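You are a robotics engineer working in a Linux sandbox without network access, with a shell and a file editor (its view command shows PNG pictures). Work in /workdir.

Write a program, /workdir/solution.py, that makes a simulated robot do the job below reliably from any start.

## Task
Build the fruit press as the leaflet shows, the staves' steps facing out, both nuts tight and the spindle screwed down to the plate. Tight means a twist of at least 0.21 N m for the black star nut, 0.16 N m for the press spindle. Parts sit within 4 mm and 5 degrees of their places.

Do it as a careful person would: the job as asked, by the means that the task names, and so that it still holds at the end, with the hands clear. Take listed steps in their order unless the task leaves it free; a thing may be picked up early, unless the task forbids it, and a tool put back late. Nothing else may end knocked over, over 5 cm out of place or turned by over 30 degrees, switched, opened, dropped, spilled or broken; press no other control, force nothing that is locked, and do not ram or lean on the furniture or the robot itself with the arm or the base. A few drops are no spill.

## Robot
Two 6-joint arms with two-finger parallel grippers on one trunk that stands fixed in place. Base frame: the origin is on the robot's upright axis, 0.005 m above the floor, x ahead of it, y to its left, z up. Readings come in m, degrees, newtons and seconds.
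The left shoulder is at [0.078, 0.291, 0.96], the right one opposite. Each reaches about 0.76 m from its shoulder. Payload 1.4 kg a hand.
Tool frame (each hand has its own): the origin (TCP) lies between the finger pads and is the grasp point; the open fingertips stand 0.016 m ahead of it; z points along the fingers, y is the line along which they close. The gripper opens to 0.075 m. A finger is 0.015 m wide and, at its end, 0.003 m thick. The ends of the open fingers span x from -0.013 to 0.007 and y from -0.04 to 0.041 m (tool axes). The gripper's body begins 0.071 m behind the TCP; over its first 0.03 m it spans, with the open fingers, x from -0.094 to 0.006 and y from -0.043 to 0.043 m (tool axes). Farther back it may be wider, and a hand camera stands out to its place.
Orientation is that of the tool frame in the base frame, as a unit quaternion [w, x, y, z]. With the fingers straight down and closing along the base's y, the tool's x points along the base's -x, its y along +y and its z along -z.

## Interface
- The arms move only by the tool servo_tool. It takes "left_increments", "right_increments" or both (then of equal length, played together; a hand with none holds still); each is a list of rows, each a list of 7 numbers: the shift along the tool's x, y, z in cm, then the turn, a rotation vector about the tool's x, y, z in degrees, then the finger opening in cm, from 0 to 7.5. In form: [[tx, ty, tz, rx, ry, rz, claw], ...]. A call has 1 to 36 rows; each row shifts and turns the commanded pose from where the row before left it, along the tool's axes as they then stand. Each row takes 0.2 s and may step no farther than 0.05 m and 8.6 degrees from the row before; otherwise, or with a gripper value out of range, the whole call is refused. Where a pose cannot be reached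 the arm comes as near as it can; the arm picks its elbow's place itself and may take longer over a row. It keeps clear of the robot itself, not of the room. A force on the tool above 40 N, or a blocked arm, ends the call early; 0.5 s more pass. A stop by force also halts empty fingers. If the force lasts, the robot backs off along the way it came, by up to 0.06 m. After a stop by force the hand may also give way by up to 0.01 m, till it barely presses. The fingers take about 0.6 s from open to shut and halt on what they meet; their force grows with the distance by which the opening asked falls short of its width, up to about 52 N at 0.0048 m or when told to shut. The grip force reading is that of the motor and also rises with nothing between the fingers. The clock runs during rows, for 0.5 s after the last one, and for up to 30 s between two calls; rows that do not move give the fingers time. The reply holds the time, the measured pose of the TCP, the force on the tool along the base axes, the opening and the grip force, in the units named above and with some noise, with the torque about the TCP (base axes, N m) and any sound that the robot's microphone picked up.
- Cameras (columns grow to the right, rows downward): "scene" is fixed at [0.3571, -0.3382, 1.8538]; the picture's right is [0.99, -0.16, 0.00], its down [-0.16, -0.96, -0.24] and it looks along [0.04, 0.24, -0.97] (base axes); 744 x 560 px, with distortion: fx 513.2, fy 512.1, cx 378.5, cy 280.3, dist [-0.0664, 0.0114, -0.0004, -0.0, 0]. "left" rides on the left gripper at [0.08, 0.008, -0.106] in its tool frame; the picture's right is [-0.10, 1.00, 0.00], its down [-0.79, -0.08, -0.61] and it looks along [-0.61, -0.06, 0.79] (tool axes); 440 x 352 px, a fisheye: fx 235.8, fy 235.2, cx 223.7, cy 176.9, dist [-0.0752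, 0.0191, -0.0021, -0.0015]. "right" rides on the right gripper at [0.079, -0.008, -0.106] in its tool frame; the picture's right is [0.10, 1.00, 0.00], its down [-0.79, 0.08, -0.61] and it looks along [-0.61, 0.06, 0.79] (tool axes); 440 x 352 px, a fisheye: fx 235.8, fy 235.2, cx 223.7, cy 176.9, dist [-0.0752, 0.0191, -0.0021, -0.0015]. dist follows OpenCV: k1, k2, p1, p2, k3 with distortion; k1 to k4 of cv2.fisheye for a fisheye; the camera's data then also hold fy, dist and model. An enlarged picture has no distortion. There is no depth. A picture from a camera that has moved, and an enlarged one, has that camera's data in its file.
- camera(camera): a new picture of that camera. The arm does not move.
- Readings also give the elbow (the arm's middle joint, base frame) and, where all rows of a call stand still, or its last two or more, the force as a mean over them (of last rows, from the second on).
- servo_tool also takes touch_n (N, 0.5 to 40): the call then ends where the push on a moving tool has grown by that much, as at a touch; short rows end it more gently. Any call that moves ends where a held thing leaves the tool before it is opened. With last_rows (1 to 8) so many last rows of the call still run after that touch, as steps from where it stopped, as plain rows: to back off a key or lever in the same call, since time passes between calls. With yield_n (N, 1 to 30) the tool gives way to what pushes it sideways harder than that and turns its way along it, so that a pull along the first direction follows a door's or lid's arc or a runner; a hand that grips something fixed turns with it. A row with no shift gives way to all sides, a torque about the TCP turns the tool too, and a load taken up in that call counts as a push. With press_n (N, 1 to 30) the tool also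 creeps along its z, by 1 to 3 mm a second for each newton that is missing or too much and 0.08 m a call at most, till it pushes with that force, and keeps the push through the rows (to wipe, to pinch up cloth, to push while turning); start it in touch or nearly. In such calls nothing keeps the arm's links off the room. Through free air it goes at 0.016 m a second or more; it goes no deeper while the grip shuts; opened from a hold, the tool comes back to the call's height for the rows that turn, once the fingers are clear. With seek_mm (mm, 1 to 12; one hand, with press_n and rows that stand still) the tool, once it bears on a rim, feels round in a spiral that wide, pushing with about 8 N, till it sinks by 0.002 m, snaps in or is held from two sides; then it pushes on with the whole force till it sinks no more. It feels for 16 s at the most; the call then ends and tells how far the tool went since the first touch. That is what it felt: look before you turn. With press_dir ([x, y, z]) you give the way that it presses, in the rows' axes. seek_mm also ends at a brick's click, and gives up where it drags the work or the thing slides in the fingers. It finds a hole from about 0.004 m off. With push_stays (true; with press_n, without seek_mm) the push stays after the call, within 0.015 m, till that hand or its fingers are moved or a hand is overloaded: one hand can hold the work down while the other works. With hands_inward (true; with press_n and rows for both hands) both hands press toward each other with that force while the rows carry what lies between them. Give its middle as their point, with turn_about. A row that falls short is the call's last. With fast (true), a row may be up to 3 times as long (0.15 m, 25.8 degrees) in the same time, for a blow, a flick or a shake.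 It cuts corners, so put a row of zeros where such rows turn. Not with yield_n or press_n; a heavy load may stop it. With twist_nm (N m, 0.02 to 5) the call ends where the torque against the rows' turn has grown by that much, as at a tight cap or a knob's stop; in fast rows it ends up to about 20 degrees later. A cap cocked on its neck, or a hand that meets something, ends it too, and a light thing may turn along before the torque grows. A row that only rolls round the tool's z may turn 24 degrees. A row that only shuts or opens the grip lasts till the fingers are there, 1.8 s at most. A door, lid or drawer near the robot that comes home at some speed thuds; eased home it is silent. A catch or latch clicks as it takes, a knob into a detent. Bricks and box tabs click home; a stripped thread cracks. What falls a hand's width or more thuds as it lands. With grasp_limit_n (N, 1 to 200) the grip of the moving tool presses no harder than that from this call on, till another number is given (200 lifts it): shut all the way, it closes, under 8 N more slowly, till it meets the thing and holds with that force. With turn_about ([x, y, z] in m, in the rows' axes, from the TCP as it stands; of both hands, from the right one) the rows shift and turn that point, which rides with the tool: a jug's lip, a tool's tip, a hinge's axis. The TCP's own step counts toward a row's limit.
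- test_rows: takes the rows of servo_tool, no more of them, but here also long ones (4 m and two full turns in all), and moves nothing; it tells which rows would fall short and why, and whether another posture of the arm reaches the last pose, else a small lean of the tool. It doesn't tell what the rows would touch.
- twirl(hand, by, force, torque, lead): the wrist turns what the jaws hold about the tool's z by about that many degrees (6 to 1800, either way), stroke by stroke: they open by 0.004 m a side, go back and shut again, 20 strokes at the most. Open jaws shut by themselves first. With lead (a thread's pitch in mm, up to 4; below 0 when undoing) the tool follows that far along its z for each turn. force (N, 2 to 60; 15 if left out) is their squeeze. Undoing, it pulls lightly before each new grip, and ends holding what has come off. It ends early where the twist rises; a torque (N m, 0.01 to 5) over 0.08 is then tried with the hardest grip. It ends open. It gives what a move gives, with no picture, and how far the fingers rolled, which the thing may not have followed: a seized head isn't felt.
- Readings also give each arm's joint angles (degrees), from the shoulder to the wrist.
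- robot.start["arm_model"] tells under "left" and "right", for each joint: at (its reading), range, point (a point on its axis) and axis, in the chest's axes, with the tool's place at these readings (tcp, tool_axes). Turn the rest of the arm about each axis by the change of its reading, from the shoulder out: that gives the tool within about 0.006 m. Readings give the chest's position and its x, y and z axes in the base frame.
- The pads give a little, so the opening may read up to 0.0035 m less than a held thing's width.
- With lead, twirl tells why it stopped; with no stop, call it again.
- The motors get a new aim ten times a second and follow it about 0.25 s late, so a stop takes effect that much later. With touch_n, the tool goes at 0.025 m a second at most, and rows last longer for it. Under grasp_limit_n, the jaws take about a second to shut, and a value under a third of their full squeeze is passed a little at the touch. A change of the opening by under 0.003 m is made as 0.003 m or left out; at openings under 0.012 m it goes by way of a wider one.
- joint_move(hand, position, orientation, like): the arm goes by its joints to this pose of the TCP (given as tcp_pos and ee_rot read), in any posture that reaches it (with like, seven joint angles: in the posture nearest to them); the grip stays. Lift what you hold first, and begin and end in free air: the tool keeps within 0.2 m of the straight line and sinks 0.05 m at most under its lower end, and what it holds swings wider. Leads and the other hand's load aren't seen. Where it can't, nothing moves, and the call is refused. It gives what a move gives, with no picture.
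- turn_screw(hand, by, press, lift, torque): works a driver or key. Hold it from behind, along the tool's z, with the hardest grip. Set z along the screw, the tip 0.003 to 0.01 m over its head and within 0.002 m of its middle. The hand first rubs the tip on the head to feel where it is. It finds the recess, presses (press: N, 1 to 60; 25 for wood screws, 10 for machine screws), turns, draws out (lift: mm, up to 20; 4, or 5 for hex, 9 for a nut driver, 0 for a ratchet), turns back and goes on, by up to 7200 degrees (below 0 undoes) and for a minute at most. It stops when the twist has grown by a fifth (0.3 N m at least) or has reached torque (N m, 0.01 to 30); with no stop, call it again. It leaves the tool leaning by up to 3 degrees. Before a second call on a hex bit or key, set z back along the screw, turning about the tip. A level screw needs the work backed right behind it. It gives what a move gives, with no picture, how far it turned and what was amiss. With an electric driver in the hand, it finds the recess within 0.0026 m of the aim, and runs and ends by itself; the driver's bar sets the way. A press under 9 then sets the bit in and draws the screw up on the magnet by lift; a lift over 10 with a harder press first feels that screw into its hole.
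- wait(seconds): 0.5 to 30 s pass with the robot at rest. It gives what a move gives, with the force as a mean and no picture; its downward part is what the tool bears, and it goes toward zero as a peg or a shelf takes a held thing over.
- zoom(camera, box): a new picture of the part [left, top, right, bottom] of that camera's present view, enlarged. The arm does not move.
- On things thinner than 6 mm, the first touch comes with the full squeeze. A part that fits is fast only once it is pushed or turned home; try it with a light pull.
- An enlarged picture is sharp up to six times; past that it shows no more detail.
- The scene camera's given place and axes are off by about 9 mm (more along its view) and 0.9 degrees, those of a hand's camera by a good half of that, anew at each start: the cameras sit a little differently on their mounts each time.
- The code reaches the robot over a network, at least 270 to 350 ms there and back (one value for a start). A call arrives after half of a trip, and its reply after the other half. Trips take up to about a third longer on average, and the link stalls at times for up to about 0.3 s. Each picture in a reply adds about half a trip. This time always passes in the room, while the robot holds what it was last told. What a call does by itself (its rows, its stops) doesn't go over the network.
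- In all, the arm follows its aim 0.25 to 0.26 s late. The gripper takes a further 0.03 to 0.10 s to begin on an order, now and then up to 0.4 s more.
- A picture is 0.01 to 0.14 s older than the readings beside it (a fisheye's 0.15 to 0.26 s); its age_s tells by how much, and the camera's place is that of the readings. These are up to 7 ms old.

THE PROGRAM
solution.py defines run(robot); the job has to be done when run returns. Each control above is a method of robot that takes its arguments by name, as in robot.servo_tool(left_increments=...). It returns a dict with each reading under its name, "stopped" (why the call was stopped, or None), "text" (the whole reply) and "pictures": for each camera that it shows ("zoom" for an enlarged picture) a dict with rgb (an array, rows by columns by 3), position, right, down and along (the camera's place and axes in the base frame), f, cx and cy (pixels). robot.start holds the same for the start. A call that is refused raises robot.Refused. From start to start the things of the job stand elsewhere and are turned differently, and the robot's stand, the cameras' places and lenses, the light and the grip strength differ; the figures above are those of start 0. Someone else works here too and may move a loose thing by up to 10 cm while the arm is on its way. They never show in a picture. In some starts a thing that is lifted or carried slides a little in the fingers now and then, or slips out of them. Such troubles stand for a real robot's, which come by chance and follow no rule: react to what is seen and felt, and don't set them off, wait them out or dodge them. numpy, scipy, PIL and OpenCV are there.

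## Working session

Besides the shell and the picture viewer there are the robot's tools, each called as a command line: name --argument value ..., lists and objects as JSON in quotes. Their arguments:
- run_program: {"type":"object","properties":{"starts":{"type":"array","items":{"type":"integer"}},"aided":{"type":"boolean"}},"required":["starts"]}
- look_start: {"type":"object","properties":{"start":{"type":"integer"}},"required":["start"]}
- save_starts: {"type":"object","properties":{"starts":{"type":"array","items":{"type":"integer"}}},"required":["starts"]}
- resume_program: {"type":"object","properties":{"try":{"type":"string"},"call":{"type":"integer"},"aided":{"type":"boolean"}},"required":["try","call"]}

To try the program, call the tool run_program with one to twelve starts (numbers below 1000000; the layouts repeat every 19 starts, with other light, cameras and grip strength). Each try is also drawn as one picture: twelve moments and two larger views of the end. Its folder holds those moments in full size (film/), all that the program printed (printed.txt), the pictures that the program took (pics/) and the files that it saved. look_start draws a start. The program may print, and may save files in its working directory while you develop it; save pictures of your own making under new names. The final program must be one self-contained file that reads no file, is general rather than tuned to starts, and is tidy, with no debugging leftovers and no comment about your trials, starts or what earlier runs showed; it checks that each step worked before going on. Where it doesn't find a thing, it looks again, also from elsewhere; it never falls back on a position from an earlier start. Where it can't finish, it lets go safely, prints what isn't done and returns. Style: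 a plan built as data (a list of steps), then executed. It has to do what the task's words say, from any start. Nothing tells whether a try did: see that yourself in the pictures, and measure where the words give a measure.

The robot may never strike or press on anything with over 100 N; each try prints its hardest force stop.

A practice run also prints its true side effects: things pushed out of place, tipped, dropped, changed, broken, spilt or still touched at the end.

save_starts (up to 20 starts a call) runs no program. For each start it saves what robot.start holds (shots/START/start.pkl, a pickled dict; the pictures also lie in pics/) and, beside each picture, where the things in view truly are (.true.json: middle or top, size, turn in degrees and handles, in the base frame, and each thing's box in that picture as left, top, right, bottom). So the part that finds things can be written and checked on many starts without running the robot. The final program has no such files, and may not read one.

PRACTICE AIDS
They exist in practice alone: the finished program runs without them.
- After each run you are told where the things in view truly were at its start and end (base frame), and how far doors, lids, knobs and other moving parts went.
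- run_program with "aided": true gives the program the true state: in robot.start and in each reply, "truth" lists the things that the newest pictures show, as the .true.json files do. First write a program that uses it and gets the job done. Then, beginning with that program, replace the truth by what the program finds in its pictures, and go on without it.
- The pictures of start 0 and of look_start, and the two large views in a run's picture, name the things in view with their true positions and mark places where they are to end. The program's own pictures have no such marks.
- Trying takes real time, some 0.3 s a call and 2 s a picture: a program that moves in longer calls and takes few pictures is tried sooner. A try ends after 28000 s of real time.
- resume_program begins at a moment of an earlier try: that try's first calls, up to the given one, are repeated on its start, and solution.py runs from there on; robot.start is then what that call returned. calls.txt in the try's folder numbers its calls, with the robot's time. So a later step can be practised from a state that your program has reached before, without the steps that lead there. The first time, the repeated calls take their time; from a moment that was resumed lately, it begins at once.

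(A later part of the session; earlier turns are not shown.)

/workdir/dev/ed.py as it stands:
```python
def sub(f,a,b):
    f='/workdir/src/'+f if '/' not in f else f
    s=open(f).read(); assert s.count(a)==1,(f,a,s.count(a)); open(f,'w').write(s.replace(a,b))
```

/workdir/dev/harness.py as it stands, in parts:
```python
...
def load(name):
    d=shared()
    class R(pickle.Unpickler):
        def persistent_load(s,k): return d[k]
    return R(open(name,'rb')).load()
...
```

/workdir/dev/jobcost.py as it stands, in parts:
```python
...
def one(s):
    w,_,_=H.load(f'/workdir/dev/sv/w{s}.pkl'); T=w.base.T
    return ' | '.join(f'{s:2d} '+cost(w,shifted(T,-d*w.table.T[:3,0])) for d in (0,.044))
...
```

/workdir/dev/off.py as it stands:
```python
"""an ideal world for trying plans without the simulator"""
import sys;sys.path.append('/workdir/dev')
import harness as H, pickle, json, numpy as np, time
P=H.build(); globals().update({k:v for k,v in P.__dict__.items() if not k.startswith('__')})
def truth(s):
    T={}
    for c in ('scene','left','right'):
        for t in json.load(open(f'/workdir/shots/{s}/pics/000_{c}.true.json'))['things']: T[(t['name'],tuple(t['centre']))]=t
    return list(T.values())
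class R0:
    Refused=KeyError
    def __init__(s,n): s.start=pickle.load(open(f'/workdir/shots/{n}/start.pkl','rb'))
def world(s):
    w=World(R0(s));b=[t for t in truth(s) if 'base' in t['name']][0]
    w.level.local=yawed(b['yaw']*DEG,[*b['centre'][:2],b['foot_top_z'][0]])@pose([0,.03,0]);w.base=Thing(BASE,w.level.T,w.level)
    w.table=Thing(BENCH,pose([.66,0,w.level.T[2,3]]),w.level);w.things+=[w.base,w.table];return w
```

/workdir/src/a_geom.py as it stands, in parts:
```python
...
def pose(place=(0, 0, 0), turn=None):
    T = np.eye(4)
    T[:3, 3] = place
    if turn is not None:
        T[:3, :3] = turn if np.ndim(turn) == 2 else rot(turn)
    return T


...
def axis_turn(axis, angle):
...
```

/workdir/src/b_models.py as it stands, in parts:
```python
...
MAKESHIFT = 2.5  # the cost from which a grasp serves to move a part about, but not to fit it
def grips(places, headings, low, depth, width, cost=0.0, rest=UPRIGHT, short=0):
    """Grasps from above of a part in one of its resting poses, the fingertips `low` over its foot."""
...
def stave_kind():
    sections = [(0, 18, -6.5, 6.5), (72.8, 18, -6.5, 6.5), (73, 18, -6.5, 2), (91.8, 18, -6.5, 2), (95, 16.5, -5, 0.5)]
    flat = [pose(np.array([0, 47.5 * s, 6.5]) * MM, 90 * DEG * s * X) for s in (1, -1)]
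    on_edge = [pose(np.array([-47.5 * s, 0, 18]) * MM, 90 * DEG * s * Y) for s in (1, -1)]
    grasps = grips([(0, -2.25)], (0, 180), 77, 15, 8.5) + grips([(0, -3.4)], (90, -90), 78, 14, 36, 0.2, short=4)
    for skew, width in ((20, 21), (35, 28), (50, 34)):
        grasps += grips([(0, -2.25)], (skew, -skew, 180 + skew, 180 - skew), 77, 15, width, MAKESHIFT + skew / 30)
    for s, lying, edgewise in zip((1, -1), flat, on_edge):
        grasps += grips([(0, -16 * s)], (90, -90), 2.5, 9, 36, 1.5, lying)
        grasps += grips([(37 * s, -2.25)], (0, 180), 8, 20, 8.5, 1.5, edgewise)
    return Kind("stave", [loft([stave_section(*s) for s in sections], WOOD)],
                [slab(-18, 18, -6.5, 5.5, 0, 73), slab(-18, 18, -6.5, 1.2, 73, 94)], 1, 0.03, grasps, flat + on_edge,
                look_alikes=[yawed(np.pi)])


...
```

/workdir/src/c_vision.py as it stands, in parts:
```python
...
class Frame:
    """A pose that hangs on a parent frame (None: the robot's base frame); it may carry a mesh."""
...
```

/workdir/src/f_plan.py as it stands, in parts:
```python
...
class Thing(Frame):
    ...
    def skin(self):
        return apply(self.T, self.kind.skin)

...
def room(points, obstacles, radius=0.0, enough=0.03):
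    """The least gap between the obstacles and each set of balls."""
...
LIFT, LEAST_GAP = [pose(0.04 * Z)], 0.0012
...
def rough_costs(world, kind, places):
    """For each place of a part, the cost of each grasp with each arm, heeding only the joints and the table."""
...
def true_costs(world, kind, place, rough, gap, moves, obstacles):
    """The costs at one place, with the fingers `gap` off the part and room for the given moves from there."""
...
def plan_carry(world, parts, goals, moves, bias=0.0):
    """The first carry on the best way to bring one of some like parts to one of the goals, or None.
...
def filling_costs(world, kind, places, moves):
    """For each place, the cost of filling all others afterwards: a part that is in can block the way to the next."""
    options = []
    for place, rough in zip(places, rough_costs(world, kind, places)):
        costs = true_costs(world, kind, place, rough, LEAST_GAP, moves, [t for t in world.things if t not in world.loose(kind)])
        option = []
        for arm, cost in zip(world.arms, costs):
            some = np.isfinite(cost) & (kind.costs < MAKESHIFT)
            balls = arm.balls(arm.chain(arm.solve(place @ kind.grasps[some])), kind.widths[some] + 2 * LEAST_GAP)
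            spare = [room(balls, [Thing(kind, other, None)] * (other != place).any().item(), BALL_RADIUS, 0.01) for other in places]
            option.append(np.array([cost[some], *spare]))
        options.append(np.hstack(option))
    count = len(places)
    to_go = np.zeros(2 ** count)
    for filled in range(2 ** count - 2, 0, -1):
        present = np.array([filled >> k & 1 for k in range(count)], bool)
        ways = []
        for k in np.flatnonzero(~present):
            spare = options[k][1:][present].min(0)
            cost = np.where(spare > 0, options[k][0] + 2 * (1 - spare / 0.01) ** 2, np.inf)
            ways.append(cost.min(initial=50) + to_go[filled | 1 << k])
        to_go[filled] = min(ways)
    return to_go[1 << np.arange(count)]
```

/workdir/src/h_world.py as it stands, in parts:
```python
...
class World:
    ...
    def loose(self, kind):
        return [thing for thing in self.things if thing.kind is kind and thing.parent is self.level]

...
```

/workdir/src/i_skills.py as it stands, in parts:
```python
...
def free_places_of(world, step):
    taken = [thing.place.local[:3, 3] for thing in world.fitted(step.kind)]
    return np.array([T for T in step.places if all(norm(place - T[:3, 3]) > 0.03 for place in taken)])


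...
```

View /workdir/v/a.png

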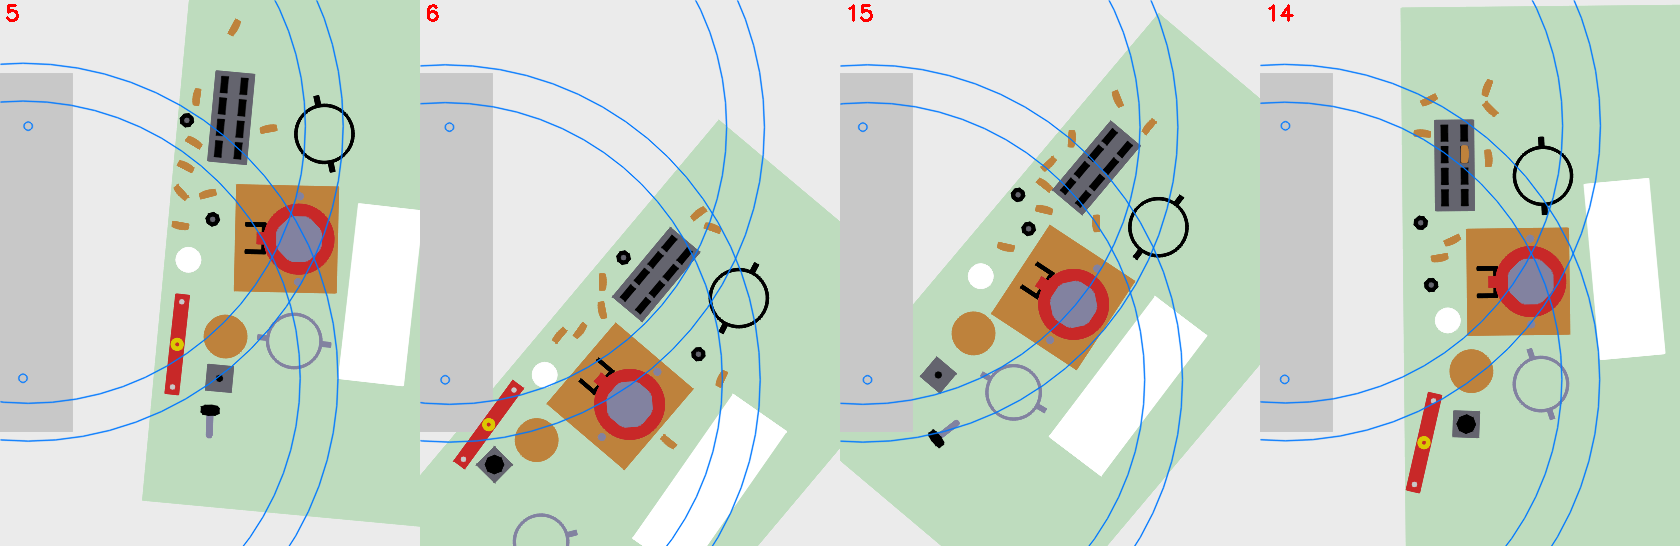

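```bash
cd /workdir/dev && cat > t.py <<'EOF'
from off import *
P.LOG=lambda *a:None
for s in (16,11):
    w,_,_=H.load(f'/workdir/dev/sv/w{s}.pkl')
    for step in PLAN[1:9]:
        pl=free_places_of(w,step); k=step.kind; b0=filling_costs(w,k,w.base.T@pl,LIFT); bias=b0-b0.min()
        for _ in range(5):
            c=plan_carry(w,w.loose(k),w.base.T@pl,[pose(.041*Z)],np.reshape(bias, (-1, 1)) + np.tile(np.where(k.costs < MAKESHIFT, 0, np.inf), 2))
            if c is None:
                th=w.loose(k)[0]; rest=[t for t in w.things if t is not th]
                for T,g in ((th.T,.005),(w.base.T@pl[0],LEAST_GAP)):
                    C=true_costs(w,k,T,rough_costs(w,k,T[None])[0],g,LIFT,rest); print(s,'fail',C.min(),C[:,k.costs<2.5].min())
                break
            c.thing.put(c.to,w.level if c.goal is None else w.base); c.thing.place=Frame(c.thing.local,w.base)
            if c.goal is not None: print(b0,c.goal); break
EOF
python t.py
```

```text
[52.81 52.81 53.01 54.39 53.34 53.3  53.01  3.01] 6
[52.81 52.81 53.01 54.39 54.26 53.01  3.01] 0
[51.25 54.17 54.19 54.06 52.81  2.81] 0
[51.25 52.63 52.5  51.25  1.25] 3
[51.32 52.7  50.33  1.32] 2
[50.33 51.38  0.33] 1
[50.    1.38] 0
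16 fail 6.162975822039155e-31 6.162975822039155e-31
16 fail 4.772654024267672 inf
[52.81 52.81 53.01 53.8  53.28 53.33 53.01  3.01] 6
[52.81 52.81 53.01 53.8  53.54 53.01  3.01] 5
[53.11 53.08 53.31 54.65 52.06  3.3 ] 4
[51.86 51.83 52.06 52.46  2.06] 1
[50.27 51.83 52.23  3.19] 1
[50.27 51.56  3.19] 1
[50.    2.92] 0
11 fail 4.352752631223499 inf
11 fail 4.772654024267683 inf
```

```bash
cd /workdir/dev && python - <<'EOF'
from ed import sub
s=open('/workdir/src/f_plan.py').read()
i=s.index('    count = len(places)\n')
s=s[:i]+'''    count = len(places)
    to_go = np.zeros(2 ** count)
    for filled in range(2 ** count - 2, -1, -1):
        present = np.array([filled >> k & 1 for k in range(count)], bool)
        ways = []
        for k in np.flatnonzero(~present):
            spare = options[k][1:][present].min(0, initial=0.01)
            cost = np.where(spare > 0, options[k][0] + 2 * (1 - spare / 0.01) ** 2, np.inf)
            ways.append(cost.min(initial=50) + to_go[filled | 1 << k])
        to_go[filled] = min(ways)
    return np.array(ways)
'''
s=s.replace('For each place, the cost of filling all others afterwards:','The cost of filling all places, beginning with each:')
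open('/workdir/src/f_plan.py','w').write(s)
EOF
cat > t.py <<'EOF'
from off import *
for s in (1,5,11,13,14,16,18):
    w,_,_=H.load(f'/workdir/dev/sv/w{s}.pkl'); T=w.base.T; o=f'{s} '
    loose=[t for t in w.things if t not in (w.base,w.table)]
    w.things=[t for t in w.things if not len(t.kind.grasps)]
    for d,a in [(0,0)]+[(d,a) for d in(.044,.07) for a in (-40,-20,0,20,40)]:
        w.base.put(T@pose(axis_turn(2,a*DEG)@(0,-d,0)),w.level)
        o+=' %d/%d:%.0f%s'%(d*1e3,a,filling_costs(w,STAVE,w.base.T@POCKETS,LIFT).min(),''.join(t.kind.name[0] for t in loose if room(t.skin(),[w.base])<.003))
    print(o)
EOF
python t.py
```

```text
1  0/0:54 44/-40:53cnn 44/-20:6cnn 44/0:4cnn 44/20:4cnn 44/40:4cn 70/-40:3bcnn 70/-20:3cnn 70/0:3cnn 70/20:2cn 70/40:3pcsn
5  0/0:151 44/-40:54 44/-20:54n 44/0:54n 44/20:55n 44/40:56 70/-40:53sn 70/-20:6sn 70/0:4sn 70/20:4sn 70/40:6n
11  0/0:53 44/-40:6sscnn 44/-20:4scnn 44/0:3scnn 44/20:3scnn 44/40:2scn 70/-40:3rsscnn 70/-20:2scnn 70/0:2scnn 70/20:2scn 70/40:2scn
13  0/0:103 44/-40:54s 44/-20:54 44/0:54 44/20:56 44/40:102 70/-40:53ss 70/-20:52s 70/0:53s 70/20:54s 70/40:102ps
14  0/0:6 44/-40:3sc 44/-20:2sc 44/0:2sc 44/20:3sc 44/40:3sc 70/-40:2rbssc 70/-20:2ssc 70/0:2ssc 70/20:2ssc 70/40:2pscs
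16  0/0:53 44/-40:52 44/-20:3sn 44/0:2sn 44/20:2s 44/40:2 70/-40:3sn 70/-20:2sn 70/0:1scn 70/20:2s 70/40:2ps
18  0/0:53 44/-40:2sn 44/-20:2scn 44/0:2scn 44/20:2scn 44/40:2psn 70/-40:2scn 70/-20:2sscnn 70/0:2scnn 70/20:2pscnn 70/40:2pscn
```

```bash
cd /workdir/dev && python - <<'EOF'
from ed import sub
sub('b_models.py','''    for skew, width in ((20, 21), (35, 28), (50, 34)):
        grasps += grips([(0, -2.25)], (skew, -skew, 180 + skew, 180 - skew), 77, 15, width, MAKESHIFT + skew / 30)
''','''    for skew, width, cost in ((20, 21, MAKESHIFT), (35, 28, 4), (50, 33, 3.5), (65, 36, 1.6), (78, 36.5, 0.9)):
        grasps += grips([(0, -3)], (skew, -skew, 180 + skew, 180 - skew), 77, 15, width, cost)
''')
s=open('t.py').read()
s=s.replace("[(0,0)]+[(d,a) for d in(.044,.07) for a in (-40,-20,0,20,40)]","[(0,0)]+[(d,a) for d in(.02,.044) for a in (-30,0,30)]").replace("%.0f%s","%.1f%s")
open('t.py','w').write(s)
EOF
python t.py
```

```text
1  0/0:5.4 20/-30:4.7 20/0:4.6n 20/30:4.5 44/-30:3.5cnn 44/0:3.5cnn 44/30:3.7cn
5  0/0:151.2 20/-30:11.1 20/0:12.4 20/30:58.2 44/-30:5.8 44/0:6.7n 44/30:9.1
11  0/0:4.0 20/-30:3.8 20/0:3.4 20/30:3.4 44/-30:3.1sscnn 44/0:2.7scnn 44/30:2.5scn
13  0/0:57.3 20/-30:55.1 20/0:55.4 20/30:55.7 44/-30:7.4 44/0:53.9 44/30:55.3
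14  0/0:4.7 20/-30:3.3s 20/0:3.3sc 20/30:3.5s 44/-30:2.4sc 44/0:2.3sc 44/30:2.8sc
16  0/0:4.4 20/-30:3.6 20/0:3.3 20/30:3.3 44/-30:3.3 44/0:2.3sn 44/30:2.3
18  0/0:3.9 20/-30:3.3 20/0:3.1n 20/30:3.1 44/-30:2.2scn 44/0:2.0scn 44/30:2.0scn
```

```bash
cd /workdir && ls && wc -l src/*.py dev/*.py && cat src/a_geom.py src/b_models.py
```

```text
dev
lg
mont.py
mt.py
old
ov.py
pics
runs
shots
solution.py
src
start0
tab.py
tab2.py
v
   199 src/a_geom.py
   144 src/b_models.py
   421 src/c_vision.py
    79 src/d_kin.py
   262 src/e_arm.py
   224 src/f_plan.py
    95 src/g_find.py
   269 src/h_world.py
   251 src/i_skills.py
   112 src/j_screw.py
    28 src/z_main.py
    20 dev/armcal.py
   266 dev/c_vision_old.py
    48 dev/collect_cal.py
    19 dev/det.py
     3 dev/ed.py
    27 dev/fitarm.py
    22 dev/fitarm2.py
    34 dev/fitbase.py
    47 dev/fitbase2.py
    27 dev/fitbase3.py
    34 dev/fitfinger.py
    93 dev/harness.py
    19 dev/jobcost.py
    70 dev/k0.py
    38 dev/lib.py
    35 dev/man.py
    16 dev/off.py
    23 dev/plans.py
    15 dev/plot.py
    11 dev/runner_all.py
    51 dev/shapes.py
    10 dev/stat.py
     9 dev/t.py
     9 dev/t2.py
     6 dev/t3.py
    27 dev/t4.py
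    20 dev/t5.py
    24 dev/t6.py
    23 dev/t7.py
    16 dev/t8.py
    15 dev/top.py
  3161 total
import contextlib
import itertools
from collections import namedtuple

import cv2
import numpy as np
from scipy import ndimage
from scipy.sparse.csgraph import dijkstra
from scipy.spatial.distance import cdist
from scipy.spatial.transform import Rotation

MM = 1e-3
DEG = np.pi / 180
X, Y, Z = np.eye(3)
HANDS = ("left", "right")
inv = np.linalg.inv
norm = np.linalg.norm


# ---------------------------------------------------------------- poses and meshes

def rot(vector):
    return cv2.Rodrigues(np.array(vector, float))[0]


def rotvec(matrix):
    return Rotation.from_matrix(matrix).as_rotvec()


def pose(place=(0, 0, 0), turn=None):
    T = np.eye(4)
    T[:3, 3] = place
    if turn is not None:
        T[:3, :3] = turn if np.ndim(turn) == 2 else rot(turn)
    return T


def apply(T, points):
    return np.asarray(points) @ np.swapaxes(T[..., :3, :3], -1, -2) + (
        T[..., None, :3, 3] if np.ndim(points) > 1 else T[..., :3, 3])


def shifted(T, by):
    T = T.copy()
    T[..., :3, 3] += by
    return T


def turn_about(point, vector):
    R = rot(vector)
    return pose(point - R @ point, R)


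def twist(T):
    return np.r_[T[:3, 3], rotvec(T[:3, :3])]


def unit(v):
    return v / (norm(v, axis=-1, keepdims=True) + 1e-12)


def wrap(angle, period=2 * np.pi):
    return (angle + period / 2) % period - period / 2


def bearing(v):
    return np.arctan2(v[..., 1], v[..., 0])


def adjoint(T):
    A = np.zeros((6, 6))
    A[:3, :3] = A[3:, 3:] = T[:3, :3]
    x, y, z = T[:3, 3]
    A[:3, 3:] = np.array([[0, -z, y], [z, 0, -x], [-y, x, 0]]) @ T[:3, :3]
    return A


def axis_turn(axis, angle):
    R = np.zeros(np.shape(angle) + (3, 3))
    i, j = (axis + 1) % 3, (axis + 2) % 3
    R[..., axis, axis] = 1
    R[..., i, i] = R[..., j, j] = np.cos(angle)
    R[..., j, i] = np.sin(angle)
    R[..., i, j] = -R[..., j, i]
    return R


def poses(place, R):
    T = np.zeros(np.broadcast_shapes(np.shape(place)[:-1], R.shape[:-2]) + (4, 4))
    T[..., :3, :3], T[..., :3, 3], T[..., 3, 3] = R, place, 1
    return T


def yawed(angle, place=(0, 0, 0)):
    return poses(place, axis_turn(2, angle))


def tool_axes(heading, lean, roll=0.0):
    """Fingers down, swung up by `lean` toward `heading`, then rolled about themselves."""
    return axis_turn(2, heading) @ axis_turn(1, np.pi - np.asarray(lean)) @ axis_turn(2, roll)


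def grid(*values):
    return np.stack(np.meshgrid(*values, indexing="ij"), -1).reshape(-1, len(values))


UNKNOWN, TABLE, WOOD, RED, BLACK, STEEL, WHITE, BRASS, GREY, GLOSS = range(10)


def loft(rings, material, closed=False):
    """A solid through equal-sized rings of points (mm): (vertices, triangles, material)."""
    rings = np.array(rings, float) * MM
    k, n = rings.shape[:2]
    index = np.arange(k * n).reshape(k, n)
    a, b = (index, np.roll(index, -1, 0)) if closed else (index[:-1], index[1:])
    c, d = np.roll(b, -1, 1), np.roll(a, -1, 1)
    faces = [np.stack([a, b, c], -1).reshape(-1, 3), np.stack([a, c, d], -1).reshape(-1, 3)]
    points = rings.reshape(-1, 3)
    if not closed:
        points = np.vstack([points, rings[0].mean(0), rings[-1].mean(0)])
        faces.append(np.c_[index[0], np.roll(index[0], -1), np.full(n, k * n)])
        faces.append(np.c_[np.roll(index[-1], -1), index[-1], np.full(n, k * n + 1)])
    faces = np.vstack(faces)
    return points, faces if np.linalg.det(points[faces]).sum() > 0 else faces[:, ::-1], material


def column(profile, material, n=32, at=(0, 0), phase=0.0):
    """A turned solid from (radius, height) pairs."""
    a = (np.arange(n) + phase) * 2 * np.pi / n
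    return loft([np.c_[at[0] + r * np.cos(a), at[1] + r * np.sin(a), np.full(n, z)] for r, z in profile], material)


def ring(section, material, n=48, arc=None):
    """A closed section of (radius, height) pairs swept round the upright axis."""
    angles = np.linspace(*(arc or (0, 360)), n, endpoint=arc is not None) * DEG
    r, z = np.array(section, float).T
    return loft([np.c_[r * np.cos(a), r * np.sin(a), z] for a in angles], material, arc is None)


def tube(r0, r1, z0, z1, material, n=48, arc=None):
    return ring([(r0, z0), (r1, z0), (r1, z1), (r0, z1)], material, n, arc)


def box(x0, x1, y0, y1, z0, z1, material):
    return loft([[(x0, y0, z), (x1, y0, z), (x1, y1, z), (x0, y1, z)] for z in (z0, z1)], material)


class Mesh:
    """Triangles with the edges that can show in a picture."""

    def __init__(self, solids):
        starts = np.cumsum([0] + [len(s[0]) for s in solids])
        self.points = np.vstack([s[0] for s in solids])
        self.faces = np.vstack([s[1] + k for s, k in zip(solids, starts)])
        self.material = np.concatenate([np.full(len(s[1]), s[2]) for s in solids])
        a, b, c = self.points[self.faces].transpose(1, 0, 2)
        self.normals = unit(np.cross(b - a, c - a) / MM ** 2)
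        pairs = np.sort(np.stack([self.faces, np.roll(self.faces, -1, 1)], -1).reshape(-1, 2), 1)
        order = np.lexsort(pairs.T)
        sides = (order // 3).reshape(-1, 2)
        bend = (self.normals[sides[:, 0]] * self.normals[sides[:, 1]]).sum(1)
        keep = bend < np.cos(1 * DEG)
        self.edges, self.sides, self.crease = pairs[order[::2]][keep], sides[keep], bend[keep] < np.cos(28 * DEG)
        self.centre = (self.points.min(0) + self.points.max(0)) / 2
        self.radius = norm(self.points - self.centre, axis=1).max()

    def scatter(self, count):
        """Random points on the faces, with the face that each lies on."""
        rng = np.random.default_rng(0)
        a, b, c = corners = self.points[self.faces].transpose(1, 0, 2)
        area = norm(np.cross(b - a, c - a), axis=1)
        face = rng.choice(len(area), count, p=area / area.sum())
        return np.einsum("nk,knj->nj", rng.dirichlet([1] * 3, count), corners[:, face]), face


def spread_out(points, count):
    """The indices of some of the points that lie far apart."""
    chosen, distance = [], norm(points - points.mean(0), axis=1) + 1e3
    for _ in range(min(count, len(points))):
        chosen.append(distance.argmax())
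        distance = np.minimum(distance, norm(points - points[chosen[-1]], axis=1))
    return chosen


def slab(x0, x1, y0, y1, z0, z1, tilt=0):
    """The distance function of a box (mm), which may be tilted about the x axis."""
    low, high, R = np.array([x0, y0, z0]) * MM, np.array([x1, y1, z1]) * MM, rot(tilt * DEG * X)
    return lambda p: beyond(np.abs(p @ R - (low + high) / 2) - (high - low) / 2)


def drum(r0, r1, z0, z1, x=0, y=0):
    """The distance function of an upright tube (mm), solid where r0 is 0."""
    low, high = np.array([r0 or -r1, z0]) * MM, np.array([r1, z1]) * MM
    return lambda p: beyond(np.abs(np.stack([np.hypot(p[..., 0] - x * MM, p[..., 1] - y * MM), p[..., 2]], -1)
                                   - (low + high) / 2) - (high - low) / 2)


def beyond(excess):
    return norm(np.maximum(excess, 0), axis=-1) + np.minimum(excess.max(-1), 0)


# ---------------------------------------------------------------- the things (sizes in mm)

# Sections of a finger in the tool's frame: z, x from, x to, inner face, outer face.
FINGER = np.array([(16, -5.2, 5.0, 0, 2.0), (13.5, -9.3, 7.3, 0, 2.2), (2, -18.4, 6.9, 0, 4.3), (-12, -31.1, 6.9, 0.7, 6.7),
                   (-24, -41.7, 7.2, 1.3, 11.3), (-36, -52.8, 7.2, 2.0, 16.3), (-48, -72.3, 6.8, 2.9, 21.9),
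                   (-60, -89.5, 5.1, 3.5, 24.6)])
PAD = np.array([(x, 0, z) for z in range(-8, 17) for x in range(-20, 8)
                if np.interp(-z, -FINGER[:, 0], FINGER[:, 1]) <= x <= np.interp(-z, -FINGER[:, 0], FINGER[:, 2])]) * MM
LEANS = np.arange(-24, 85, 6) * DEG
UPRIGHT, CENTRE = pose(), [(0, 0)]
ROUND, FLATS = range(0, 360, 15), np.arange(22.5, 360, 45)
MAKESHIFT = 2.5  # the cost from which a grasp serves to move a part about, but not to fit it


def grips(places, headings, low, depth, width, cost=0.0, rest=UPRIGHT, short=0):
    """Grasps from above of a part in one of its resting poses, the fingertips `low` over its foot."""
    found = []
    for place, heading, lean in itertools.product(places, headings, LEANS):
        R = tool_axes(0, lean)
        pad = PAD @ R.T
        patch = pad[pad[:, 2] < pad[:, 2].min() + depth * MM]
        tool = pose([-patch[:, 0].mean() - short * MM, 0, low * MM - pad[:, 2].min()], R)
        found.append((inv(rest) @ yawed(heading * DEG, np.r_[place, 0] * MM) @ tool, width * MM, cost))
    return found


class Kind:
    """A sort of thing: how it looks, the room it takes, how it can lie and how it can be held."""

    def __init__(self, name, solids, bulk, turns=1, mass=0.0, grasps=(), rests=(), squeeze=200, look_alikes=()):
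        self.name, self.mesh, self.bulk, self.turns = name, Mesh(solids), bulk, turns
        self.mass, self.rests, self.squeeze = mass, [UPRIGHT, *rests], squeeze
        self.look_alikes = [UPRIGHT, *look_alikes]
        points, faces = self.mesh.scatter(3000)
        self.skin = points[spread_out(points, int(np.clip(self.mesh.radius * 1100, 30, 120)))]
        normals, materials = self.mesh.normals[faces], self.mesh.material[faces]
        exposed = self.distance(points + np.array([9, 16, 28, 45])[:, None, None] * MM * (normals + Z / 2)).min(0) > -MM
        vague = np.isin(materials, (UNKNOWN, STEEL) if RED in materials else UNKNOWN)
        shown = np.flatnonzero(exposed & (normals[:, 2] > -0.4) & ~vague)[:len(self.skin) + 20]
        self.samples = (points - 1.5 * MM * normals)[shown], normals[shown], materials[shown]
        self.grasps, self.widths, self.costs = (np.array([g[k] for g in grasps]) for k in range(3))

    def distance(self, points):
        return np.min([piece(points) for piece in self.bulk], 0)


def base_solids():
    solids = [box(-125, 125, -149.8, 90.2, 0, 12.2, WOOD), column([(28, 12.2), (26.5, 54)], RED, 24),
              column([(81.8, 54), (81.8, 60)], RED, 48), tube(77.6, 81.85, 54, 70.8, RED, arc=(-83.6, 263.6)),
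              ring([(65.3, 60), (70.8, 60), (70.8, 75.9), (66.3, 75.9), (65.3, 74.4)], RED),
              column([(55.8, 60), (55.8, 74.2)], RED, 8, phase=0.5),
              column([(55.8, 74.2), (55.8, 75.2), (54.7, 76.2)], STEEL, 8, phase=0.5),
              box(-11.8, 11.8, -98.3, -77.6, 54, 60, RED), box(-29.5, 29.5, -86.3, -80.3, 12.2, 20, BLACK)]
    for s in (-1, 1):
        solids += [column([(7, 12.2), (7, 178)], STEEL, 20, (102 * s, 0)),
                   column([(3.9, 178), (3.9, 203.5), (2.7, 205)], STEEL, 16, (102 * s, 0)),
                   box(9.1 * s, 11.8 * s, -98.3, -77.6, 54, 70.8, RED),
                   box(29.5 * s, 35.6 * s, -126.3, -80.3, 12.2, 20, BLACK)]
    for k in range(8):
        A, B = axis_turn(2, np.array([k, k + 1]) * np.pi / 4)
        solids.append(loft([[A @ (51.1, w, z), A @ (64, w, z), B @ (64, -w, z), B @ (51.1, -w, z)]
                            for w, z in ((18.4, 60), (18.4, 74.4), (19.4, 75.9))], RED))
    return solids


def stave_section(z, half, inner, outer):
    x = np.linspace(half, -half, 7)
    return np.c_[np.r_[-half, half, x], np.r_[inner, inner, np.sqrt((58.5 + outer) ** 2 - x * x) - 58.5], np.full(9, z)]


def stave_kind():
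    sections = [(0, 18, -6.5, 6.5), (72.8, 18, -6.5, 6.5), (73, 18, -6.5, 2), (91.8, 18, -6.5, 2), (95, 16.5, -5, 0.5)]
    flat = [pose(np.array([0, 47.5 * s, 6.5]) * MM, 90 * DEG * s * X) for s in (1, -1)]
    on_edge = [pose(np.array([-47.5 * s, 0, 18]) * MM, 90 * DEG * s * Y) for s in (1, -1)]
    grasps = grips([(0, -2.25)], (0, 180), 77, 15, 8.5) + grips([(0, -3.4)], (90, -90), 78, 14, 36, 0.2, short=4)
    for skew, width, cost in ((20, 21, MAKESHIFT), (35, 28, 4), (50, 33, 3.5), (65, 36, 1.6), (78, 36.5, 0.9)):
        grasps += grips([(0, -3)], (skew, -skew, 180 + skew, 180 - skew), 77, 15, width, cost)
    for s, lying, edgewise in zip((1, -1), flat, on_edge):
        grasps += grips([(0, -16 * s)], (90, -90), 2.5, 9, 36, 1.5, lying)
        grasps += grips([(37 * s, -2.25)], (0, 180), 8, 20, 8.5, 1.5, edgewise)
    return Kind("stave", [loft([stave_section(*s) for s in sections], WOOD)],
                [slab(-18, 18, -6.5, 5.5, 0, 73), slab(-18, 18, -6.5, 1.2, 73, 94)], 1, 0.03, grasps, flat + on_edge,
                look_alikes=[yawed(np.pi)])


def hoop_kind(name, inner, outer, lug, material):
    grasps = []
    for s in (-1, 1):
        grasps += grips([(s * (outer + 14), 0)], [90 + 90 * s], 3, 13, 2 * lug)
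    for angle in (a for a in range(0, 360, 15) if 25 < a % 180 < 155):
        place = (inner + outer) / 2 * axis_turn(2, angle * DEG)[:2, 0]
        grasps += grips([place], (angle + 90, angle - 90), 3, 13, outer - inner, 0.5)
    lugs = [box(s * (outer - 0.3), s * (outer + 21.4), -lug, lug, 0, 16, material) for s in (-1, 1)]
    bulk = [drum(inner, outer, 0, 16), slab(outer, outer + 21.5, -lug, lug, 0, 16),
            slab(-outer - 21.5, -outer, -lug, lug, 0, 16)]
    return Kind(name, [tube(inner, outer, 0, 16, material, 64), *lugs], bulk, 2, 0.08, grasps)


def spindle_kind():
    lying, level = (pose(np.array(at) * MM, tilt * DEG * Y) @ yawed(22.5 * DEG) for at, tilt in (((-45, 0, 4.2), 75.2), ((-66, 0, 19.1), 90)))
    grasps = grips(CENTRE, FLATS, 56, 16, 41) + grips([(18.8, 0)], (0, 180), 11, 18, 41, 0.3, lying)
    for skew in (-1, 0, 1):
        cost, width = MAKESHIFT + abs(skew), 12 + 9 * abs(skew)
        grasps += grips(CENTRE, 15 * skew + np.array([90, -90]), 27, 11, width, cost, level, short=3)
        grasps += grips([(-27, 0)], 23 * skew + np.array([0, 180]), 3.5, 12, width, cost, lying)
    return Kind("spindle", [column([(3.9, 0), (5.6, 5), (5.6, 60)], STEEL, 20), column([(20.7, 60), (20.7, 72)], BLACK, 8)],
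                [drum(0, 6, 0, 60), drum(0, 20.5, 60, 72)], 8, 0.06, grasps, [lying])


BASE = Kind("base", base_solids(),
            [slab(-125, 125, -150, 90, 0, 12), drum(0, 82, 54, 71), drum(0, 71, 54, 76), drum(0, 28, 12, 54),
             slab(-12, 12, -99, -77, 54, 71), slab(-36, -29.5, -126, -80, 12, 20), slab(29.5, 36, -126, -80, 12, 20),
             *[drum(0, r, 12, top, x) for x in (-102, 102) for r, top in ((7, 178), (4, 206))]])
CUP = Kind("cup", [tube(25.5, 28, 0, 34, WHITE), column([(25.5, 0), (25.5, 2)], WHITE, 48)], [drum(0, 28, 0, 34)],
           24, 0.03, grips(CENTRE, ROUND, 14, 20, 56), squeeze=15)
STAVE = stave_kind()
BLACK_HOOP = hoop_kind("black hoop", 66.5, 69.5, 4.6, BLACK)
STEEL_HOOP = hoop_kind("steel hoop", 62.3, 64.9, 4.3, STEEL)
PLATE = Kind("plate", [column([(47.5, 0), (49.5, 2), (49.5, 14)], WOOD, 48), column([(13, 14), (13, 96)], WOOD)],
             [drum(0, 49.5, 0, 14), drum(0, 13, 14, 96)], 24, 0.1, grips(CENTRE, ROUND, 78, 18, 26))
BAR = Kind("crossbar", [box(-117.8, 117.8, -15, 15, 0, 16, RED), tube(7.6, 13, 16, 22, BRASS, 24),
                        *[column([(4.3, 15), (4.3, 16.1)], UNKNOWN, 20, (x, 0)) for x in (-102, 102)]],
           [slab(-118, 118, -15, 15, 0, 15), drum(0, 13, 15, 22)], 2, 0.25,
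           [grasp for x in (0, -40, 40, -60, 60, -80, 80, -105, 105) for grasp in grips([(x, 0)], (0, 180), 3, 13, 30, (x / 60) ** 2)]
           + grips(CENTRE, [a for a in ROUND if 40 < a % 180 < 140], 17, 5, 26, 2.4))
NUT = Kind("nut", [column([(9, 0), (9, 4.5)], BLACK, 24), column([(15, 4.5), (15, 16)], BLACK, 8),
                   column([(4.35, 15), (4.35, 16.1)], GREY, 16)], [drum(0, 15, 0, 16)],
           8, 0.015, grips(CENTRE, FLATS, 5, 11, 27.7))
SPINDLE = spindle_kind()
HOLDER = Kind("spindle holder", [box(-29.5, 29.5, -29.5, 29.5, 0, 35, GREY), column([(6.5, 34), (6.5, 35.1)], BLACK, 16)],
              [slab(-30, 30, -30, 30, 0, 35)], 4)
RACK_SLOTS = grid(np.array([-1.5, -0.5, 0.5, 1.5]) * 51.3, [-23.5, 23.5])
RACK = Kind("rack", [box(-106.5, 106.5, -45, 45, 0, 25, GREY),
                     *[box(x - 18.6, x + 18.6, y - 7.3, y + 7.3, 24, 25.1, BLACK) for x, y in RACK_SLOTS]],
            [slab(-107, 107, -47, 47, 0, 26)], 2)
SEATS = {(STAVE, RACK): [pose(np.r_[slot, 8] * MM) for slot in RACK_SLOTS], (SPINDLE, HOLDER): [pose(8 * MM * Z)]}
LEAFLET = Kind("leaflet", [loft([[(x, 0, 2), (x, 150, 260), (x, 153, 258), (x, 3, 0)] for x in (-208, 208)], WHITE)],
               [slab(-220, 220, -10, 15, 0, 310, -30), slab(-220, 220, 70, 190, 0, 130)])
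BENCH = Kind("table", [box(-360, 360, -650, 650, -30, 0, TABLE)], [slab(-365, 900, -1500, 1500, -300, 0)], 2)
TRUNK = Kind("trunk", [box(-70, 170, -425, 425, 835, 893, UNKNOWN), column([(30, 893), (30, 1650)], UNKNOWN, 8, (-30, 0))],
             [slab(-70, 175, -430, 430, 825, 900), drum(0, 45, 0, 1700, -30), drum(0, 100, 0, 850),
              drum(0, 55, 890, 1010, 60, -300), drum(0, 55, 890, 1010, 60, 300)])
```

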